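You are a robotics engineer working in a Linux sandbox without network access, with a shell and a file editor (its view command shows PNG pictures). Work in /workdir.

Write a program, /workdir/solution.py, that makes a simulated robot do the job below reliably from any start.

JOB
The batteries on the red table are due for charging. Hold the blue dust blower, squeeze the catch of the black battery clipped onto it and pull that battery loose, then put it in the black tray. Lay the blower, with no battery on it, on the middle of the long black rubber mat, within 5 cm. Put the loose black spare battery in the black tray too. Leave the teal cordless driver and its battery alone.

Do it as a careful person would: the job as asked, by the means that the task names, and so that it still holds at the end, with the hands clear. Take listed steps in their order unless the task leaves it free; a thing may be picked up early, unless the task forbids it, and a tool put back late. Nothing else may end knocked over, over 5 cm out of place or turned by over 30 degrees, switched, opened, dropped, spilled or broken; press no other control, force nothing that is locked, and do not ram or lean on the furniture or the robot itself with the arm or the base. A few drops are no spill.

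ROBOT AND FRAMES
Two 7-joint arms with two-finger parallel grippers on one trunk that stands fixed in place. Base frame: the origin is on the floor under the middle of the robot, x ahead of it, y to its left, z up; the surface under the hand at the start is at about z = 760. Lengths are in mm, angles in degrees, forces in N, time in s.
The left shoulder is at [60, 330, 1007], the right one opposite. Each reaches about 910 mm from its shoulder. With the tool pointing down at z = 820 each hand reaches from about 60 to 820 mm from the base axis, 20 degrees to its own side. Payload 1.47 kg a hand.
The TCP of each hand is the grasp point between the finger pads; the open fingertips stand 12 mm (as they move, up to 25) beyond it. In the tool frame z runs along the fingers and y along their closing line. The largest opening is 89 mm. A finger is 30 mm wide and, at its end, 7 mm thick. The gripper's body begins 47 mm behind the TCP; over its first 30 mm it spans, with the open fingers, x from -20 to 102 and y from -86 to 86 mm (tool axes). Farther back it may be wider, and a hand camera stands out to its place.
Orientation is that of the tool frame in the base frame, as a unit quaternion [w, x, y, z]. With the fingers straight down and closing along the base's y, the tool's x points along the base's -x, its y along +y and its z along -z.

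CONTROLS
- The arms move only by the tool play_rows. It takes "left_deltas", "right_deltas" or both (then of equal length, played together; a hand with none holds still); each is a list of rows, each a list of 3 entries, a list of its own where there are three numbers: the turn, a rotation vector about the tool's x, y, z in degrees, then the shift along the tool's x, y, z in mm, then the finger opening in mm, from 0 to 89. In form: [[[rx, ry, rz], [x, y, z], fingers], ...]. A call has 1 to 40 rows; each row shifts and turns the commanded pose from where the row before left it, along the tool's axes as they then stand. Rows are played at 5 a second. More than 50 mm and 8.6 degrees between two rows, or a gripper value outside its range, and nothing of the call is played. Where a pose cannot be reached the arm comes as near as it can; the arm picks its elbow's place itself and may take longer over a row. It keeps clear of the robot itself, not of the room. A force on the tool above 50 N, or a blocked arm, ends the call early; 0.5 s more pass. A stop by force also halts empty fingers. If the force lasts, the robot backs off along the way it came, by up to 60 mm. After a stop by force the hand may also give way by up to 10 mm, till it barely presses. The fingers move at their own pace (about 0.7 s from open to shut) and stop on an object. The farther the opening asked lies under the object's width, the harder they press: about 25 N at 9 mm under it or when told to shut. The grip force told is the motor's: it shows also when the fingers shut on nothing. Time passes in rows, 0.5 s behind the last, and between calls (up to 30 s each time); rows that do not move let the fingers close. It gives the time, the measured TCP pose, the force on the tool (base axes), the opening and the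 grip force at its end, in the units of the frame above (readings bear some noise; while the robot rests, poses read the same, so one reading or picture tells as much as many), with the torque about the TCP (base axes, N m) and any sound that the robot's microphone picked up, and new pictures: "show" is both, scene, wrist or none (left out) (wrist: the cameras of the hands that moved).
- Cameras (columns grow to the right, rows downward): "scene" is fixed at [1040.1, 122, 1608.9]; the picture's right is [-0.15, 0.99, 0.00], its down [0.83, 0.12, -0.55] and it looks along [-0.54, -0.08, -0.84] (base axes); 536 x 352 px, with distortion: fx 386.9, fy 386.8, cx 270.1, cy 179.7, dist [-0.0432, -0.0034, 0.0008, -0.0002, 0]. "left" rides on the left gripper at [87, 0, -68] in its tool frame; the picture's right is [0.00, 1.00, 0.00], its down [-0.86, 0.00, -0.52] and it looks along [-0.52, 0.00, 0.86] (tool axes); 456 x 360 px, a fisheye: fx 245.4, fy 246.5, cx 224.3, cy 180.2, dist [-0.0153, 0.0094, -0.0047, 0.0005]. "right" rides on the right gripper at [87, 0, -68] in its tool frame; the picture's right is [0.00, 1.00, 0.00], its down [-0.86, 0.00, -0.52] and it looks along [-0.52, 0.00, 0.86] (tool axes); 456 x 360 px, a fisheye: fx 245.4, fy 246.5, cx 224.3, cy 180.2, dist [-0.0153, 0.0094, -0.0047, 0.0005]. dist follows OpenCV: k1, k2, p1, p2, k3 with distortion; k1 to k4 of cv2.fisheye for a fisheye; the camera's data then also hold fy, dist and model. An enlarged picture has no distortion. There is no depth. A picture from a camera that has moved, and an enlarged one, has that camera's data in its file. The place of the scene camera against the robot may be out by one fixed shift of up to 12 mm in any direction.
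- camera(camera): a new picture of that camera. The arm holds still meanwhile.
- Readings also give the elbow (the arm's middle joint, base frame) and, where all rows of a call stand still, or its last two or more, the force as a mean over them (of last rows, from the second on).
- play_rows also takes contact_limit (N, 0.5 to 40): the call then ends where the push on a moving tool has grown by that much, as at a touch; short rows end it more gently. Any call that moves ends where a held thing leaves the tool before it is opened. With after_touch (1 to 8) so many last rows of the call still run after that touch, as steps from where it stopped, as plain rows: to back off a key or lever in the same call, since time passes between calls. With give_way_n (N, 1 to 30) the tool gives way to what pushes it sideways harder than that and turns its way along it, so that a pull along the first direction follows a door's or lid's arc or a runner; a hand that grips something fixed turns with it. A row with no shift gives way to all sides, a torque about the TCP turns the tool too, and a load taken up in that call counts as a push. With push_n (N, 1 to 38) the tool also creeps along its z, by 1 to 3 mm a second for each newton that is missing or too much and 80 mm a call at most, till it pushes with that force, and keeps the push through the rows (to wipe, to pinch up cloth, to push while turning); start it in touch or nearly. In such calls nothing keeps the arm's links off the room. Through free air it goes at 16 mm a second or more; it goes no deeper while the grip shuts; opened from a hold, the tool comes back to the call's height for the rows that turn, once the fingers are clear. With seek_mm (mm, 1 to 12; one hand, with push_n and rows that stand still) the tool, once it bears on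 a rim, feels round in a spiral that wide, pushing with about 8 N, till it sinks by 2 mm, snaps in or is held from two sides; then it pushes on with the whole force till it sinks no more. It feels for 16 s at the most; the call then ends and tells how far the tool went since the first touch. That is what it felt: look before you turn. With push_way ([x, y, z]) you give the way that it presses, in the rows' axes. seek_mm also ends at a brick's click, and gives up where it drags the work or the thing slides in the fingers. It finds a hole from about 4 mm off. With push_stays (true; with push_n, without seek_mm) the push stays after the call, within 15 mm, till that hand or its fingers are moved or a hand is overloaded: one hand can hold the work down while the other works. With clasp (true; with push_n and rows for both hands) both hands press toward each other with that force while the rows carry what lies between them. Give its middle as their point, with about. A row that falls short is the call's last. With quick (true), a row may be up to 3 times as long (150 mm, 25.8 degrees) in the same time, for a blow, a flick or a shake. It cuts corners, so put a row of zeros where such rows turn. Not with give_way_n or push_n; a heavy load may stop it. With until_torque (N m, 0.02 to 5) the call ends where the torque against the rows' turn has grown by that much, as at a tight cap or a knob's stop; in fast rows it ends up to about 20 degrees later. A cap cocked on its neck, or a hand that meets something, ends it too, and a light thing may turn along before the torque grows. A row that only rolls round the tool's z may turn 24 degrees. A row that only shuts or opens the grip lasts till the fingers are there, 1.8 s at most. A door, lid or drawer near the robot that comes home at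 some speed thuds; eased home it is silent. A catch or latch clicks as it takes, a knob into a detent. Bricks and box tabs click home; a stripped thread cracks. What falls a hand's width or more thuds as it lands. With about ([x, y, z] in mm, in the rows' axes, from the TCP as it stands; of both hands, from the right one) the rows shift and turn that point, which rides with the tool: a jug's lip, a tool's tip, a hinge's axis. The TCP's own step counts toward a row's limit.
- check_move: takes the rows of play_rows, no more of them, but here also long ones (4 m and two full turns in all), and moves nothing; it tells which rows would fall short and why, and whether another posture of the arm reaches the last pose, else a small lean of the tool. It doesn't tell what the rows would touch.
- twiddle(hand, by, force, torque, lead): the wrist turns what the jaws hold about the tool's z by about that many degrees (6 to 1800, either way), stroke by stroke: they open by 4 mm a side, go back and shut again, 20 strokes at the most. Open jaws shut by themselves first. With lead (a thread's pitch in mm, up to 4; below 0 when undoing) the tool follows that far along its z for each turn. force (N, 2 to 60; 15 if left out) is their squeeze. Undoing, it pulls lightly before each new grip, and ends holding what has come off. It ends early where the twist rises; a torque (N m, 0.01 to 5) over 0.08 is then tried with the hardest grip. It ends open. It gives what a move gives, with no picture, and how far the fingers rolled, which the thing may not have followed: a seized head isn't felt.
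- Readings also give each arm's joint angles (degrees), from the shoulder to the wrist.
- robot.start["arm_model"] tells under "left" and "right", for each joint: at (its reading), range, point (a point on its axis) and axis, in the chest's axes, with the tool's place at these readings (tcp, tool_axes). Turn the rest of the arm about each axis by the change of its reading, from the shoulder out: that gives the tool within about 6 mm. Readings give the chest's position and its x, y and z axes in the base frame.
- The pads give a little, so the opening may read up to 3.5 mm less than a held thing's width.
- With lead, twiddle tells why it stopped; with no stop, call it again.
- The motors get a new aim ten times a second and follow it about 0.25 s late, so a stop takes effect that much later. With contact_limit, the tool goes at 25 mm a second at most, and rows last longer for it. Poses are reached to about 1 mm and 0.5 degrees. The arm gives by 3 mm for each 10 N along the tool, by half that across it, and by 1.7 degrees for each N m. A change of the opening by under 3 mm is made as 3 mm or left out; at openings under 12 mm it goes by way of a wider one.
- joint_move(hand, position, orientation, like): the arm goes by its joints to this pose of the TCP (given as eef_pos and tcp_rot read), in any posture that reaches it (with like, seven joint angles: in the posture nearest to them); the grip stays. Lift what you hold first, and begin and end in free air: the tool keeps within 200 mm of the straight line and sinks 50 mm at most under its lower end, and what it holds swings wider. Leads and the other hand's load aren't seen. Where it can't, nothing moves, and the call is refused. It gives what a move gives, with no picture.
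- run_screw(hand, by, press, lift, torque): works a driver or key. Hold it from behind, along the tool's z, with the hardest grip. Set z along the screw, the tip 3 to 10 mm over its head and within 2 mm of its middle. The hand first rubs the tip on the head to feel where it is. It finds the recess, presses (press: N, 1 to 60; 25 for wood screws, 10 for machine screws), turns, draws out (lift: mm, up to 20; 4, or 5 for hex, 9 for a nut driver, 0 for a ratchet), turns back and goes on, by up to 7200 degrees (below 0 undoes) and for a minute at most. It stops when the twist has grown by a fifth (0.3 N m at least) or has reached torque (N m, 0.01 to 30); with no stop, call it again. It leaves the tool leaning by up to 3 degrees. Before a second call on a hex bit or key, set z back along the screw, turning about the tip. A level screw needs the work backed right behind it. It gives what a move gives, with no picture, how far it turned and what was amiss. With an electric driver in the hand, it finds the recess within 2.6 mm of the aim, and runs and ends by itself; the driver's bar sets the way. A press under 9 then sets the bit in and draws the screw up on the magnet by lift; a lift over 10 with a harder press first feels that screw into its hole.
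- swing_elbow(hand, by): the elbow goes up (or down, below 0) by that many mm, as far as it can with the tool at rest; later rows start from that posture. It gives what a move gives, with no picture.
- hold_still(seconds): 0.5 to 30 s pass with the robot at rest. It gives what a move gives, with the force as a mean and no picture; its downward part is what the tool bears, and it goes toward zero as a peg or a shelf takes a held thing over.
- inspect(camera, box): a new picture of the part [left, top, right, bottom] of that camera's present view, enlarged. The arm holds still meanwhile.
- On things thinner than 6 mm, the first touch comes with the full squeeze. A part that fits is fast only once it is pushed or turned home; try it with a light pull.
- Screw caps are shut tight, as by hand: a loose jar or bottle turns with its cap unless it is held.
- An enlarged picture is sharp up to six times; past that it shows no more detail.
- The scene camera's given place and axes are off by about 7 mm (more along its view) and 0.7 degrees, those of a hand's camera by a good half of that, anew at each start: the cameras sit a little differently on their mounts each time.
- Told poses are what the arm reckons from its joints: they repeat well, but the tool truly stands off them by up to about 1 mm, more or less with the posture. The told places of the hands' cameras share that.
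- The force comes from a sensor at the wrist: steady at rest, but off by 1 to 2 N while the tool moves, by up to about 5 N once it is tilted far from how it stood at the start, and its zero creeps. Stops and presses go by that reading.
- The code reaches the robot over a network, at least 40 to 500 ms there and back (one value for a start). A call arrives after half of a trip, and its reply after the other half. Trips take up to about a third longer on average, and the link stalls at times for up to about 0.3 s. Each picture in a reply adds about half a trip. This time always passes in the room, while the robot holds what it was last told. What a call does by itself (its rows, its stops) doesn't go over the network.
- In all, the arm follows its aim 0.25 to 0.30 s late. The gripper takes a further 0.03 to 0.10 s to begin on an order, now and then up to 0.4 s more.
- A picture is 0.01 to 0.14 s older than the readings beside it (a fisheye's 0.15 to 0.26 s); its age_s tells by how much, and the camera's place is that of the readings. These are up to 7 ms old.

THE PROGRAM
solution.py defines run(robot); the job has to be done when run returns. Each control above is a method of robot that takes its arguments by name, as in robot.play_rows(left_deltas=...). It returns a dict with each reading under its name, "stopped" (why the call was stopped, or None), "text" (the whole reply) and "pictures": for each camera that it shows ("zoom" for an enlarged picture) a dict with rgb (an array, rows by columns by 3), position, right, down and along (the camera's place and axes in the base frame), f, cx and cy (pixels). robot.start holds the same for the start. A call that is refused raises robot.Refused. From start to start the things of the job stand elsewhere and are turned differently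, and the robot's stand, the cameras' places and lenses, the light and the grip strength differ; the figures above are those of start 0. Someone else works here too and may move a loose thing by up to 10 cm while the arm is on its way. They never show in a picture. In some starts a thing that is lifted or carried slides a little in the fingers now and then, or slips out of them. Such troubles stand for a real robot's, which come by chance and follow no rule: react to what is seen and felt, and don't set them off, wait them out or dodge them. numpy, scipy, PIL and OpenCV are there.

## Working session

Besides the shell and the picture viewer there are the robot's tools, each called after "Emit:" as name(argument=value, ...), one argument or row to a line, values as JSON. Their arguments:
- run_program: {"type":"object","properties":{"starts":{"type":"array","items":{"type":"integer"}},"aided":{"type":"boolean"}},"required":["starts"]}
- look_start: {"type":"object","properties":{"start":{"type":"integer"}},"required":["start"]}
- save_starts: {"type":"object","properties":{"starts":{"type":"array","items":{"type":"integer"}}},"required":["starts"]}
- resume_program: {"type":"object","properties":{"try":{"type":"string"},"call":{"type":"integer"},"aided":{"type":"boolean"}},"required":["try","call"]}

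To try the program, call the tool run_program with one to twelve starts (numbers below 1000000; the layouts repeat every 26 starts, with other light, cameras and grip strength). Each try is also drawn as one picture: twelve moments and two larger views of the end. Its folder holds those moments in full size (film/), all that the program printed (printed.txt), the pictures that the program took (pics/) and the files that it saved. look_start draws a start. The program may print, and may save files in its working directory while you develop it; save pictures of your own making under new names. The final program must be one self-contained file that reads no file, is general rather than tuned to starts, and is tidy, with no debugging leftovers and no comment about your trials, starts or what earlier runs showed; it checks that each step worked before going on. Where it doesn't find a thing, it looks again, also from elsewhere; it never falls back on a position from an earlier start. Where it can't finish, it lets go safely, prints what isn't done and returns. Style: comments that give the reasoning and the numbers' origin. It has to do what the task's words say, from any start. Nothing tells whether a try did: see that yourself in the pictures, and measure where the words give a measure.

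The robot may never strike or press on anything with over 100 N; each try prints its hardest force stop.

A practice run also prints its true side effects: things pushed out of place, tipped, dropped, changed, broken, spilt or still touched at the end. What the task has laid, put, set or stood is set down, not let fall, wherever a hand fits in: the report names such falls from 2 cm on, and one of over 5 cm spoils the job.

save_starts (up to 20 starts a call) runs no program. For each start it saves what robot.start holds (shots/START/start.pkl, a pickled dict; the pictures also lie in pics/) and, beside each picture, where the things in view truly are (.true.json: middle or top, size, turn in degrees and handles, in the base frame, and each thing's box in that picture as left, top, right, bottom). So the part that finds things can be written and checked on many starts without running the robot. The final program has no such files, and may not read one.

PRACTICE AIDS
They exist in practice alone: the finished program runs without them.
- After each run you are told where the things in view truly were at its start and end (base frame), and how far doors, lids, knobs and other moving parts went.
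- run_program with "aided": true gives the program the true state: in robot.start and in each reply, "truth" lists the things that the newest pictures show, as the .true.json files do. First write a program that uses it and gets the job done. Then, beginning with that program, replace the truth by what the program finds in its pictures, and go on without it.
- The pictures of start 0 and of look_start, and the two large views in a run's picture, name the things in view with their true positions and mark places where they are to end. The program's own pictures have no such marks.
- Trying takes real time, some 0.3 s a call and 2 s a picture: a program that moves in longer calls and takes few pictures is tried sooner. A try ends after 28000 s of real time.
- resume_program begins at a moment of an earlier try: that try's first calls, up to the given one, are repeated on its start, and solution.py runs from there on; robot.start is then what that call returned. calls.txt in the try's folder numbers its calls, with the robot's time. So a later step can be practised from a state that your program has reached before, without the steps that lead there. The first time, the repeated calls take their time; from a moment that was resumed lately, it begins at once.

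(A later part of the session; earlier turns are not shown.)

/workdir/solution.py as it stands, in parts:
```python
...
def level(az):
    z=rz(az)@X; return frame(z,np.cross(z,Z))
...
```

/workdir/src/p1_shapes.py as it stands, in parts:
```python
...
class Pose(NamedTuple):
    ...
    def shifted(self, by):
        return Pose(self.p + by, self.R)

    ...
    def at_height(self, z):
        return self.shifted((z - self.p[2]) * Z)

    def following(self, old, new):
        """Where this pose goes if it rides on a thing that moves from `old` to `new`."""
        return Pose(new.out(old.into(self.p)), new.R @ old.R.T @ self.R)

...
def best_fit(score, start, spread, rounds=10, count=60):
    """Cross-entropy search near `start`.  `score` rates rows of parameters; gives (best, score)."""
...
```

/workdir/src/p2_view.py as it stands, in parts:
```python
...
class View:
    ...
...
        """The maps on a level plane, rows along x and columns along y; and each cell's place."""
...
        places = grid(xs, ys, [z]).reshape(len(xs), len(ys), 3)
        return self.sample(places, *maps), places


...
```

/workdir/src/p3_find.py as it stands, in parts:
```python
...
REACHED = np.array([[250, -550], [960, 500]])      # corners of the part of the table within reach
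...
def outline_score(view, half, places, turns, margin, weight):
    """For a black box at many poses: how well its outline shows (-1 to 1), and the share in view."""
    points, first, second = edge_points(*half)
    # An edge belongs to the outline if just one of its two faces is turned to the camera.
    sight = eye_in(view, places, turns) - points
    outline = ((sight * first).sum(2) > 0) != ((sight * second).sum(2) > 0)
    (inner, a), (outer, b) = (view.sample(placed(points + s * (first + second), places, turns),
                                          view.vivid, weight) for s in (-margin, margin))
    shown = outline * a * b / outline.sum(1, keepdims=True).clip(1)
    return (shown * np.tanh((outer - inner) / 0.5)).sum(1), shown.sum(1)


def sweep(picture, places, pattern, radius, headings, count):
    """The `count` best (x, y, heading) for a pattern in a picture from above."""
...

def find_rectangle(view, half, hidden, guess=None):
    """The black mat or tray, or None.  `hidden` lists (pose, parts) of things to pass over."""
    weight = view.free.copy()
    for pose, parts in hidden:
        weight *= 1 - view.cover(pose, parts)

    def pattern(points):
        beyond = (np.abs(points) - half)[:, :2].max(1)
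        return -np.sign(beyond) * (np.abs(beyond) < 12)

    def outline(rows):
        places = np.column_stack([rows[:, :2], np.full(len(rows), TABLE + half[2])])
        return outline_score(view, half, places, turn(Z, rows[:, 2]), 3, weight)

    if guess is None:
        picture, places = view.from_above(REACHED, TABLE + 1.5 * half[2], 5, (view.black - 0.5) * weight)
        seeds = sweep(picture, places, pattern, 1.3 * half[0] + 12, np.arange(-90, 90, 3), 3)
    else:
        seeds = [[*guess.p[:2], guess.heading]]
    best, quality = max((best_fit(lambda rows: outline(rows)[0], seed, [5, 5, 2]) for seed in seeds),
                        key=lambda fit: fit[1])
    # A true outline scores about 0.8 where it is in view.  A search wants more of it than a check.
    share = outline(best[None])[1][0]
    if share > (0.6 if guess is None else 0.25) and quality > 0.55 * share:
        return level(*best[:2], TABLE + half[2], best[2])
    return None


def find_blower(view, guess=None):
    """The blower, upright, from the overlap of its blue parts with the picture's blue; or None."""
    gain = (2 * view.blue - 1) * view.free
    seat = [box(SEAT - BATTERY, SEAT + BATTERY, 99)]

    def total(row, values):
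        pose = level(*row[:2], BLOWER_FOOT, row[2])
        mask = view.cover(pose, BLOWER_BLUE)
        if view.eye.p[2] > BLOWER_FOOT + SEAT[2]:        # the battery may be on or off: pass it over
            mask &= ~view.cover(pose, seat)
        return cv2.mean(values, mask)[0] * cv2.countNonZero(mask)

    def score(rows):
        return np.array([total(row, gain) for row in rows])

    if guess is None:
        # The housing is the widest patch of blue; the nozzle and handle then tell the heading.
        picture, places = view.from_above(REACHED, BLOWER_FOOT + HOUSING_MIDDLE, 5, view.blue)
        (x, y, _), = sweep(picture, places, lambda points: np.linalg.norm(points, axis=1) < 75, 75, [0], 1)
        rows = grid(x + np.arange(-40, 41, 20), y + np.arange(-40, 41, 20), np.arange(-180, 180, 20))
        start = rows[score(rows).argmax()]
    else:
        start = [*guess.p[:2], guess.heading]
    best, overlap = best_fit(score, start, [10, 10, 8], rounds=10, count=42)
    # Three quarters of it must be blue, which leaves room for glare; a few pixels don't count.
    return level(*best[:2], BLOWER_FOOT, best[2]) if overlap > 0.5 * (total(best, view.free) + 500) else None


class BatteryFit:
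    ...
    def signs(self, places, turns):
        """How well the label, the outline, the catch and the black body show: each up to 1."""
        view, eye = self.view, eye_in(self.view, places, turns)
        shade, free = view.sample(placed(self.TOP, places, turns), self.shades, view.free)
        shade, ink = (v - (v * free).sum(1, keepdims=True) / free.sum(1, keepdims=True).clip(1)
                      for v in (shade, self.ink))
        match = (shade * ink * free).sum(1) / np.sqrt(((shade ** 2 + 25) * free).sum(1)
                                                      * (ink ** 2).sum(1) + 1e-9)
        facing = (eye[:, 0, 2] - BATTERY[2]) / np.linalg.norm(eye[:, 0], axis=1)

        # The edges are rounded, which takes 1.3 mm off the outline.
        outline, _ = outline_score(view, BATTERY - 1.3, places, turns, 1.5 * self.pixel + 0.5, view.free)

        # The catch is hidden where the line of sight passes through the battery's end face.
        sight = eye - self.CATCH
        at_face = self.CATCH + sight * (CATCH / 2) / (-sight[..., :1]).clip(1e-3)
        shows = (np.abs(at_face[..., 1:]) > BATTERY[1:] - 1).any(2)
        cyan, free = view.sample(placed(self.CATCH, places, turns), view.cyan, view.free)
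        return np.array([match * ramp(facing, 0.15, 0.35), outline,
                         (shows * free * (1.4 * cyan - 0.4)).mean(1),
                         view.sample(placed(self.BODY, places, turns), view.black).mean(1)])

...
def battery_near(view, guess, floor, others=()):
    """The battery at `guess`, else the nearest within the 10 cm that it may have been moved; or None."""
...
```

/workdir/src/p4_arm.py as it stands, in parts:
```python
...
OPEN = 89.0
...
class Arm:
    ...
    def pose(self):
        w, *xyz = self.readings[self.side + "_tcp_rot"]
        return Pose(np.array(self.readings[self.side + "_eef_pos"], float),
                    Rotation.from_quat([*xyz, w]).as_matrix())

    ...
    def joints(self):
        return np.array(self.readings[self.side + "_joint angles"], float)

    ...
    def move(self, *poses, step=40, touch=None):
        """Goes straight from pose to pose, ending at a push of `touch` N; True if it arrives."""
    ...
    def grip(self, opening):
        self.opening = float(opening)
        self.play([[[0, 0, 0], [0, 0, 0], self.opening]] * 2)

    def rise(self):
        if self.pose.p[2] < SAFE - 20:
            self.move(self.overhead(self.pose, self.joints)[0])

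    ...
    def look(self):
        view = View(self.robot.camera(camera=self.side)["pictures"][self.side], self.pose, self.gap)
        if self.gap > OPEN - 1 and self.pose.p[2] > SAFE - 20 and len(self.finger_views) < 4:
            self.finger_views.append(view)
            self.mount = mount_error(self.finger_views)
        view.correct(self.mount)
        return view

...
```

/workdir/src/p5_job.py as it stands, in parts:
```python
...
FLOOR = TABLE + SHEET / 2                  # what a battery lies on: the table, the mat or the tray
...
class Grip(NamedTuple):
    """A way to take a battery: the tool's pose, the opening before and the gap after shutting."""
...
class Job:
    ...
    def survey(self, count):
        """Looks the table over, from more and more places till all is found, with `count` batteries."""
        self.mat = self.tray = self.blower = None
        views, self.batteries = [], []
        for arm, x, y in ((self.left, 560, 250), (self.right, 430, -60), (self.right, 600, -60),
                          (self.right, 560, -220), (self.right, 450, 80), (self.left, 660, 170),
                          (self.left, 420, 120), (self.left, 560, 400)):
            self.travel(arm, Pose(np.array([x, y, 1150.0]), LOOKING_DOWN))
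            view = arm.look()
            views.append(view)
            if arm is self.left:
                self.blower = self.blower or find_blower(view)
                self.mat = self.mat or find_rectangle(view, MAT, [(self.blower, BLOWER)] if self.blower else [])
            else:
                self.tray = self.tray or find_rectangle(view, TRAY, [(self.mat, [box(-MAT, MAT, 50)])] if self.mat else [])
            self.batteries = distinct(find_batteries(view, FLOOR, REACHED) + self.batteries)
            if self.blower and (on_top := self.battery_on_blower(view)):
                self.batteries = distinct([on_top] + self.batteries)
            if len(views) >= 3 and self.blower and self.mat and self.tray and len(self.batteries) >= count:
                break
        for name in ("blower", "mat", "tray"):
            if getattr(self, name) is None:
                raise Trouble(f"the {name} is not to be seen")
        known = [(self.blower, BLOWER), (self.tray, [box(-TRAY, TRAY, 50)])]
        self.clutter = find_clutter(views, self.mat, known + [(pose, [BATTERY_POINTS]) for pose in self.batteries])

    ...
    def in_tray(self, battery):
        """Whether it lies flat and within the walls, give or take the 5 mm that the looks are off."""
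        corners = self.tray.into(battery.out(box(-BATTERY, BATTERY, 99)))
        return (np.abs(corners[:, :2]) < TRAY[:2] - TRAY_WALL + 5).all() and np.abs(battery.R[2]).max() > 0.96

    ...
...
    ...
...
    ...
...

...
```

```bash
                space = min(clearance(room, swept), swept[:, 2].min() - TABLE + 10,
                            clearance(room, arm.body(joints[i])[0], 75) - 50)
                tried = sum(max(apart(grip.pose, pose)) < 20 for pose in self.failed_grips)
                cost = costs[i] + extra + abs(joints[i, 6]) / 20 + 6 * max(0, 15 - space) + 30 * tried
                plans.append((cost, arm, grip, joints[i]))
        if not plans:
            raise Trouble("a battery lies out of both hands' reach")
        return min(plans, key=lambda plan: plan[0])[1:]

    def pick(self, battery):
        """Grips a loose battery; gives the hand and the battery's pose, or None."""
        for _ in range(3):
            arm, grip, joints = self.choose_grip(battery)
            self.travel(arm, grip.pose.back(110), [joints])
            seen, gripped = self.close_in(arm, grip, battery)
            self.batteries = [pose for pose in self.batteries if pose is not battery]
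            if gripped:
                return arm, seen
            if seen is None:
                break
            self.batteries.append(battery := seen)
        return None

    def choose_slot(self, arm, battery, room):
        """The battery's pose in the tray: well clear of everything, toward an end, turned little."""
        choices = grid([-65, -45, 0, 45, 65], [-25, 0, 25], np.arange(-90, 91, 15))
        slots = []
        for along, across, angle in choices:
            R = turn(Z, angle) @ flattened(battery.R)
            slots.append(Pose(self.tray.out([along, across, 0]), R).at_height(TABLE + SHEET + half_height(R)))
        tools = [arm.pose.following(battery, slot) for slot in slots]
        _, reached = arm.solve(tools, arm.joints)
        if not reached.any():
            raise Trouble(f"the {arm.side} hand can't reach into the tray")
        hand = hand_points(min(OPEN, arm.gap + 20))

        def cost(i):
            space = clearance(room, np.vstack([slots[i].out(BATTERY_POINTS), tools[i].out(hand)]))
            along, across, angle = np.abs(choices[i])
            return -3 * space - along / 5 + across / 10 + angle / 8

        return slots[min(np.flatnonzero(reached), key=cost)]

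    def carry_battery(self, arm, battery, slot, room):
        """Carries it over the slot, as low as the things on the way allow; True if it arrives."""
        start = arm.pose
        load = np.vstack([BATTERY_POINTS, battery.into(start.out(hand_points(arm.gap)))])
        way, heights = between(battery, slot, 25), []
        for pose in way:
            lowest = RIM + 12 + half_height(pose.R)
            blocked = (z for z in lowest + np.arange(180, -1, -12)
                       if clearance(room, pose.at_height(z).out(load), 11) < 11)
            heights.append(next(blocked, lowest - 12) + 12)
        heights = maximum_filter1d(heights, 3)             # up a step early, down a step late
        heights[0] = max(heights[0], battery.p[2])
        tools = [start.following(battery, pose.at_height(z)) for pose, z in zip(way, heights)]
        return arm.move(tools[0], step=5, touch=8) and arm.move(*tools[1:], touch=5)

    def set_down(self, arm):
        """Lowers what the hand holds till it touches, opens, and draws the hand off upward."""
        if arm.gap > 10:
            arm.move(arm.pose.at_height(TABLE + 15), step=2, touch=3)
        arm.grip(min(OPEN, arm.gap + 20))
        arm.move(arm.pose.shifted(60 * Z), step=10, touch=8)

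    def stow(self, arm, battery):
        """Puts the held battery in the tray; True if it is then seen lying there."""
        start, width = arm.pose, arm.gap
        for _ in range(3):
            room, held = self.room(), battery.following(start, arm.pose)
            slot = self.choose_slot(arm, held, room)
            arrived = self.carry_battery(arm, held, slot, room)
            if arm.gap < width - 12:                        # it has slipped out
                break
            if arrived:
                tray = self.see_tray(arm, battery.following(start, arm.pose), self.tray)
                if tray and max(apart(tray, self.tray)) < 10:
                    break
            # Something is in the way, or the tray has been moved: look again from higher up.
            arm.move(arm.pose.at_height(max(arm.pose.p[2], TABLE + 240)), step=15)
            self.tray = self.see_tray(arm, battery.following(start, arm.pose)) or self.tray
        holding = arm.gap > width - 12
        self.set_down(arm)
        arm.rise()
        seen = holding and battery_near(arm.look(), slot, FLOOR, self.batteries)
        if seen:
            self.batteries.append(seen)
        return bool(seen) and self.in_tray(seen)

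    def see_tray(self, arm, held, guess=None):
        hidden = [(held, [1.15 * BATTERY_POINTS]), (self.mat, [box(-MAT, MAT, 50)])]
        return find_rectangle(arm.look(), TRAY, hidden, guess)

    def gather(self, count, last=None):
        """Sees to it that `count` batteries lie in the tray, leaving the one at `last` for last."""
        for attempt in range(7):
            loose = [pose for pose in self.batteries if not self.in_tray(pose)]
            if len(self.batteries) - len(loose) >= count:
                return
            if not loose:
                raise Trouble("a battery is not to be seen")
            if attempt < 6:
                picked = self.pick(max(loose, key=lambda pose: apart(pose, last)[0] if last else 0))
                if picked:
                    self.stow(*picked)
                self.survey(2)
        raise Trouble("a battery can't be brought into the tray")

    # ---- the steps

    def take_battery_off(self):
        self.survey(2)
        spare = next((pose for pose in self.batteries if pose.p[2] < BLOWER_TOP), None)
        self.batteries = [pose for pose in self.batteries if pose.p[2] < BLOWER_TOP]
        # Nearer to the robot and to the right than the mat's middle, both hands reach the blower
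        # well, and with the catch pointing just right of ahead they keep out of each other's way.
        spot = self.mat.out([-45, -35, 0])
        self.carry_blower(level(*spot[:2], BLOWER_FOOT, -14))
        battery = self.unclip()
        if battery is None or not self.stow(self.right, battery):
            self.release_blower()
            self.survey(2)
            self.gather(1, last=spare)

    def let_go(self):
        """Sets down whatever is still held, and parks both hands high over the table's near edge."""
        if self.pinch_gap:
            self.left.move(self.left.pose.at_height(PINCH_HEIGHT), step=2, touch=14)
            self.release_blower()
        for arm in (self.right, self.left):
            if arm.opening == 0:
                self.set_down(arm)
        for arm in (self.right, self.left):
            arm.travel(arm.parking)


def run(robot):
    job = Job(robot)
    steps = [("the blower's battery pulled off and put in the tray", job.take_battery_off),
             ("the blower laid on the middle of the mat", job.lay_blower),
             ("the spare battery put in the tray", lambda: job.gather(2)),
             ("a last check that the blower still lies in place", job.lay_blower)]
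    try:
        while steps:
            steps[0][1]()
            steps.pop(0)
    except (Trouble, robot.Refused) as trouble:
        print(f"Stopped, as {trouble}.  Not done: {'; '.join(name for name, _ in steps)}.")
    try:
        job.let_go()
    except (Trouble, robot.Refused) as trouble:
        print(f"The hands are not parked, as {trouble}.")
E
python - <<'E'
s=open('/workdir/src/p1_shapes.py').read()
s=s.replace('import itertools','import functools\nimport itertools').replace('from scipy.spatial import cKDTree','from scipy.ndimage import maximum_filter1d\nfrom scipy.spatial import cKDTree')
s=s.replace('''def fingertip(gap):''','''def half_height(turns):
    """How far a battery's middle is over its lowest corner, for one or many sets of its axes."""
    return np.abs(turns[..., 2, :]) @ BATTERY


def fingertip(gap):''')
s=s.replace('''def level(x, y, z, heading):''','''def flattened(R):
    """The axes, turned by the least that sets one of them upright."""
    k = np.abs(R[2]).argmax()
    return Rotation.align_vectors(Z * np.sign(R[2, k]), R[:, k])[0].as_matrix() @ R


def level(x, y, z, heading):''')
open('/workdir/src/p1_shapes.py','w').write(s)
s=open('/workdir/src/p2_view.py').read()
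s=s.replace('''def from_above(self, low, high, z, step, *maps):''','def from_above(self, region, z, step, *maps):').replace("xs, ys = np.arange(low[0], high[0], step), np.arange(low[1], high[1], step)","xs, ys = (np.arange(low, high, step) for low, high in region.T)")
open('/workdir/src/p2_view.py','w').write(s)
s=open('/workdir/src/p5_job.py').read()
s=s.replace("Pose(arm.pose.at_height(PINCH_HEIGHT).p, pinch_level(arm.pose.R))","Pose(arm.pose.p, flattened(arm.pose.R)).at_height(PINCH_HEIGHT)")
s=s.replace("self.blower = between(self.blower, seen, 1e3)[0]._replace(p=(self.blower.p + seen.p) / 2)","self.blower = self.blower.shifted((seen.p - self.blower.p) / 2)")
open('/workdir/src/p5_job.py','w').write(s)
E
cat > dev/t_tray.py <<'E'
exec(open('dev/h.py').read())
exec(open('src/p4_arm.py').read()+open('src/p5_job.py').read())
for r,D in runs():
    off=mount_error([view_of(d) for d in D if d['hand']=='right' and d['tag'] in('survey',)]); out=[]
    for d in D:
        if d['tag'] in('near tray','over tray') and d['read']['right_finger_gap']>40:
            v=view_of(d); v.correct(off); T=true_pose(d,'ticket tray')
            held=true_pose(d,'blower battery pack' if d['read']['right_finger_gap']>60 and d['truth']['blower battery pack']['centre'][2]>800 else 'spare battery pack')
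            hid=[(held,[1.15*BATTERY_POINTS]),(true_pose(d,'rubber bench mat'),[box(-MAT,MAT,50)])]
            f=find_rectangle(v,TRAY,hid,T.shifted([3,-3,0]) if d['tag']=='near tray' else None)
            out.append(d['tag'][0]+(' none' if f is None else ' %3.0f %3.0f %4.1f'%(*(f.p-T.p)[:2],wrap(f.heading-T.heading,180))))
            if d['tag']=='near tray':
                out[-1]+=' moved:'+''.join('-' if (g:=find_rectangle(v,TRAY,hid,T.shifted(s))) is None else '!' if max(apart(g,T.shifted(s)))<10 else '+' for s in([40,0,0],[-40,0,0],[0,40,0],[0,-40,0]))
    print(r[9:].ljust(8),' | '.join(out))
# the squeeze formula against the one of the aided recipe
b=level(500,100,926,-14); g=squeeze_grip(b,12); U,V,_=b.R.T; th=np.radians(12); f=np.radians(30)
Yy=U*np.cos(th)-Z*np.sin(th); z=(-Z*np.cos(th)-U*np.sin(th))*np.cos(f)+V*np.sin(f); R=axes(z,V); P=b.out([36,-6,-13])+R[:,0]*15-Yy*35.5-z*18
print(apart(g.pose,Pose(P,R)))
E
python dev/t_tray.py
```

```text
start0   o   0   1 -0.3 | n  -4  -0 -1.6 moved:!-+-
start1   o none | n   1  -2 -1.7 moved:!-+- | o  -0  -2  0.3 | n  -5  -4  1.1 moved:+!!-
start10  o  -2  -1  1.1 | n  -3  -3 -2.5 moved:!-+- | o  -1  -0 -0.5 | n   1  -1 -0.3 moved:+!+-
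start12  o  -2  -4 -0.1 | n  -0  -4 -2.7 moved:!++-
start13  o  -2  -1 -0.6 | n   3  -2  0.6 moved:+-+-
start2   o   0  -0  0.5 | n   1  -3  0.9 moved:!-+- | o  -2   2 -0.4 | n  -1   2 -0.9 moved:+!--
start3   o none | n   2  -2  0.6 moved:!-+- | o  -0  -4  0.2 | n   2  -2  0.4 moved:-!+-
start5   o  -1  -3 -0.9 | n   0  -6  1.5 moved:!--- | o   0  -2 -0.4 | n   2  -2  0.2 moved:+++-
start6   o  -2   0  0.7 | n  -0   0 -1.1 moved:++-- | o none | n  -1  -0  0.1 moved:!+-+
start7   o  -2  -4  1.4 | n   1  -4 -2.3 moved:!-+- | o none | n   0  -1  0.2 moved:+!++
start8   o none | n  -1  -1  1.9 moved:!++- | o   1   1 -0.3 | n   2   0  0.6 moved:+!+-
start9   o none | n   0   0 -2.3 moved:!-+- | o   2   0  0.5 | n  -7  -0 -1.5 moved:+!+-
start11  o none | n  -3  -2 -1.8 moved:!-+- | o none | n  -0  -2  0.4 moved:!+-+
start14  
start15  o none | n  -3  -1 -1.4 moved:!--- | o   0  -3  0.8 | n  -7  -4  1.3 moved:+!+-
start16  o none | n  -2  -2 -2.3 moved:!+-- | o   0   1  0.1 | n  -4   2 -0.5 moved:!!--
start17  o none | n  -3  -5 -0.3 moved:!+-- | o   2  -4 -0.4 | n  14  -3 -0.0 moved:+!+-
start18  o none | n  -0  -2 -2.2 moved:+-+- | o   2   2 -0.1 | n  -4   0 -2.4 moved:+!!-
start19  o none | n  -4  -1 -2.8 moved:!-+- | o  -1  -1 -0.0 | n   1  -2  0.1 moved:+-+-
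start20  o  -5  -0  0.8 | n  -1  -2 -1.9 moved:!++- | o none | n   8   0 -0.3 moved:!+--
start21  o  -1  -3 -0.3 | n  -0  -3 -2.1 moved:!++- | o  -3  -3 -0.1 | n  16  -2  0.1 moved:+!+-
start22  o none | n  -2   0 -1.8 moved:+++-
start25  o none | n   1  -2 -2.5 moved:!-+- | o none | n  -1  -2 -0.4 moved:+!-!
start4   o none | n  -1  -5 -1.5 moved:!-+- | o  -0  -3 -0.6 | n  -4  -4  0.4 moved:-!+-
(np.float64(0.3999999999998855), 1.0861924030525957e-15)
```

```bash
cd /workdir; df -h . | tail -1; du -sh runs; python - <<'E'
s=open('src/p5_job.py').read()
a=s.index('    def set_down'); b=s.index('    def gather')
s=s[:a]+'''    def stow(self, arm, battery):
        """Puts the held battery in the tray; True if it is then seen lying there."""
        start, width = arm.pose, arm.gap
        for attempt in range(3):
            room, held = self.room(), battery.following(start, arm.pose)
            slot = self.choose_slot(arm, held, room)
            down = start.following(battery, slot)
            if self.carry_battery(arm, held, slot, room):
                arm.move(down.shifted(-8 * Z), step=2, touch=3)
                if arm.pose.p[2] < down.p[2] + 18:         # the rim or a battery would stop it at 32
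                    break
            if arm.gap < width - 12:                       # it has slipped out
                break
            # Something is in the way, so the tray may have been moved: look again from above.
            arm.move(arm.pose.shifted(50 * Z), step=10)
            arm.rise()
            self.see_tray(arm.look())
        else:
            arm.lower()
        arm.let_off()
        arm.rise()
        view = arm.look()
        self.see_tray(view)
        seen = battery_near(view, slot, FLOOR, self.batteries)
        if seen:
            self.batteries.append(seen)
        return bool(seen) and self.in_tray(seen)

    def see_tray(self, view):
        hidden = [(self.mat, [box(-MAT, MAT, 50)])] if self.mat else []
        self.tray = find_rectangle(view, TRAY, hidden) or self.tray

'''+s[b:]
s=s.replace('''            else:
                self.tray = self.tray or find_rectangle(view, TRAY, [(self.mat, [box(-MAT, MAT, 50)])] if self.mat else [])
''','''            elif self.tray is None:
                self.see_tray(view)
''')
s=s.replace('''                self.set_down(arm)
''','''                arm.lower()
                arm.let_off()
''')
open('src/p5_job.py','w').write(s)
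s=open('src/p4_arm.py').read()
s=s.replace('''    def rise(self):''','''    def lower(self):
        """Lowers what the hand holds till it touches whatever is under it."""
        self.move(self.pose.at_height(TABLE + 25), step=3, touch=3)

    def let_off(self):
        """Opens just enough and draws the hand off upward."""
        self.grip(min(OPEN, self.gap + 20))
        self.move(self.pose.shifted(60 * Z), step=10, touch=8)

    def rise(self):''')
open('src/p4_arm.py','w').write(s)
s=open('src/p3_find.py').read()
a=s.index('    if guess is None:\n        picture, places = view.from_above(REACHED, TABLE'); b=s.index('def find_blower')
s=s[:a]+'''    picture, places = view.from_above(REACHED, TABLE + 1.5 * half[2], 5, (view.black - 0.5) * weight)
    seeds = sweep(picture, places, pattern, 1.3 * half[0] + 12, np.arange(-90, 90, 3), 3)
    best, quality = max((best_fit(score, seed, [5, 5, 2]) for seed in seeds), key=lambda fit: fit[1])
    # A whole outline scores 0.9; over 0.5 means that more than two of its sides are there.
    return level(*best[:2], TABLE + half[2], best[2]) if quality > 0.5 else None


'''+s[b:]
s=s.replace('def find_rectangle(view, half, hidden, guess=None):','def find_rectangle(view, half, hidden):').replace('    def outline(rows):','    def score(rows):')
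s=s.replace('how well its outline shows (-1 to 1), and the share in view.','how well its outline shows in the picture (-1 to 1).')
s=s.replace('''    shown = outline * a * b / outline.sum(1, keepdims=True).clip(1)
    return (shown * np.tanh((outer - inner) / 0.5)).sum(1), shown.sum(1)''','''    return (outline * a * b * np.tanh((outer - inner) / 0.5)).sum(1) / outline.sum(1).clip(1)''').replace('outline, _ = outline_score','outline = outline_score')
open('src/p3_find.py','w').write(s)
E
cat > dev/tail.py <<'E'


# ======== development tail
import sys, pickle, time, traceback
_LOG=[]; _DATA=[]; _T={}; _H={}
def _f(v):
    if isinstance(v,Grip): return 'Grip(%s w%d)'%(_f(v.pose),v.width)
    if isinstance(v,Pose): return '<%.1f %.1f %.1f h%.1f z%s>'%(*v.p,v.heading,'' if v.R[2,2]>.9999 else np.round(v.R[:,2],2).tolist())
    if isinstance(v,Arm): return v.side
    if isinstance(v,(list,tuple)): return '['+', '.join(_f(x) for x in v[:4])+(' ..%d'%len(v) if len(v)>4 else '')+']'
    if isinstance(v,np.ndarray): return str(np.round(v,1).tolist()) if v.size<9 else 'array%s'%(v.shape,)
    if isinstance(v,float): return '%.1f'%v
    if v is None or isinstance(v,(int,bool,str,np.bool_)): return str(v)
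    return '.'
_depth=[0]
def _log(s): _LOG.append('  '*_depth[0]+s)
def _trace(owner,name,enter=False,extra=None):
    fn=owner[name] if isinstance(owner,dict) else getattr(owner,name)
    def w(*a,**k):
        head=name+'('+', '.join([_f(x) for x in a if _f(x)!='.']+['%s=%s'%(n,_f(x)) for n,x in k.items()])+')'
        if enter: _log('> '+head)
        _depth[0]+=1; t=time.process_time()
        try: r=fn(*a,**k)
        finally: _depth[0]-=1
        t=time.process_time()-t
        _log((name if enter else head)+' = '+_f(r)+(extra(a[0]) if extra else '')+(' cpu%.1f'%t if t>1 else '')); return r
    if isinstance(owner,dict): owner[name]=w
    else: setattr(owner,name,w)
_arm=lambda a:' | t%s %s F%s gap%s q%s'%(a.readings['clock'],_f(a.pose),a.readings[a.side+'_ft_force'],a.gap,a.joints.round().astype(int).tolist())
for _n in('move','grip','jump'): _trace(Arm,_n,extra=_arm)
for _n in('survey','hold_blower','pinch','carry_blower','release_blower','lay_blower','close_in','unclip','pick','stow','gather','let_go','carry_battery'): _trace(Job,_n,True)
for _n in('choose_grip','choose_slot','in_tray'): _trace(Job,_n)
for _n in('find_blower','find_rectangle','find_batteries','battery_near','mount_error','find_clutter'): _trace(globals(),_n)
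class _Spy:
    def __init__(s,r): s.r=r; s.start=r.start; s.Refused=r.Refused; s.last=dict(r.start)
    def __getattr__(s,n):
        def call(**k):
            try: o=getattr(s.r,n)(**k)
            except s.Refused as e: _log('REFUSED %s %s'%(n,e)); raise
            if o.get('stopped'): _log('STOP '+o['stopped'][:120])
            if o.get('sound'): _log('SOUND %s'%o['sound'])
            for t in o.pop('truth',None) or []:
                if 'size' in t and 'centre' in t:
                    _T[t['name']]=t; k2=(t['centre'],t['yaw'],t['tilt']); old=_H.get(t['name'])
                    if old is None or np.abs(np.array(old[0])-k2[0]).max()>1.5 or abs(old[1]-k2[1])>1.5 or old[2]!=k2[2]:
                        if old is not None or any(w in t['name'] for w in('dust','battery','tray','mat')): _log('TRUTH %s %s h%s tilt%s'%(t['name'],k2[0],k2[1]+90,k2[2]))
                        _H[t['name']]=k2
            s.last.update(o)
            if n=='camera': _DATA.append(dict(tag=str(len(_DATA)),hand=k['camera'],pic=o['pictures'][k['camera']],truth=dict(_T),read={a:b for a,b in s.last.items() if a.startswith(('left','right'))})); _log('LOOK %d'%(len(_DATA)-1))
            return o
        return call
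_run=run
def run(robot):
    try: _run(_Spy(robot))
    except Exception: _log(traceback.format_exc()); print(traceback.format_exc()[-400:])
    finally:
        open('log.txt','w').write('\n'.join(_LOG)+'\n'); pickle.dump(_DATA,open('data.pkl','wb'))
E
cat > dev/build.sh <<'E'
#!/bin/sh
cd /workdir; cat src/p[1-5]*.py $* > solution.py; python -c "import solution" && wc -l solution.py
E
chmod +x dev/build.sh; dev/build.sh dev/tail.py
```

```text
/dev/vda        252G  2.2G   80G   3% /
686M	runs
1194 solution.py
```

Emit:
run_program(
  starts=[14],
  aided=true,
)

```text
start 14: the program ran to its end; ended at 297 s after 96 calls; force stops 0; side effects: none; picture: runs/018_start14/film.png
truly, at the start (base frame, mm): dust blower middle [700.0, 264.0, 836.0], turned -98.0 degrees; blower battery pack middle [750.0, 221.0, 926.0], turned -98.0 degrees; ticket tray top [470.0, -120.0, 763.0], turned -90.0 degrees; rubber bench mat middle [585.0, 215.0, 761.0], turned -86.0 degrees; spare battery pack middle [740.0, 25.0, 777.0], turned 163.0 degrees; ticket tray middle [470.0, -120.0, 777.0], turned -90.0 degrees; axial fan middle [510.0, -320.0, 771.0], turned -75.0 degrees
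truly, at the end (base frame, mm): dust blower middle [570.0, 229.0, 836.0], turned -104.0 degrees; blower battery pack middle [422.0, -122.0, 780.0], turned -104.0 degrees; ticket tray top [470.0, -120.0, 763.0], turned -90.0 degrees; rubber bench mat middle [586.0, 215.0, 761.0], turned -86.0 degrees; spare battery pack middle [534.0, -123.0, 780.0], turned 87.0 degrees; dust blower trigger middle [624.0, 264.0, 836.0], slid to -0.0 (shut 0.0, open 5.0); axial fan middle [510.0, -320.0, 771.0], turned -75.0 degrees; loose lamp door middle [450.0, -453.0, 770.0], turned -94.0 degrees; white lamp carton middle [450.0, -580.0, 788.0], turned -94.0 degrees; main board middle [650.0, -390.0, 767.0], turned -10.0 degrees; blower battery pack release catch middle [458.0, -131.0, 781.0], turned to -0.0 degrees (shut 0.0, open 14.0)
truly, parts that move: blower battery pack release catch turns from 0 (shut) to 14 (open) degrees: -0 at the start, -0 to 13.1 on the way, -0 at the end; dust blower trigger slides from 0 (shut) to 5 (open) mm: -0 at the start, -0 to -0 on the way, -0 at the end; spare battery pack release catch turns from 0 (shut) to 14 (open) degrees: -0 at the start, -0 to 1.2 on the way, -0 at the end
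```

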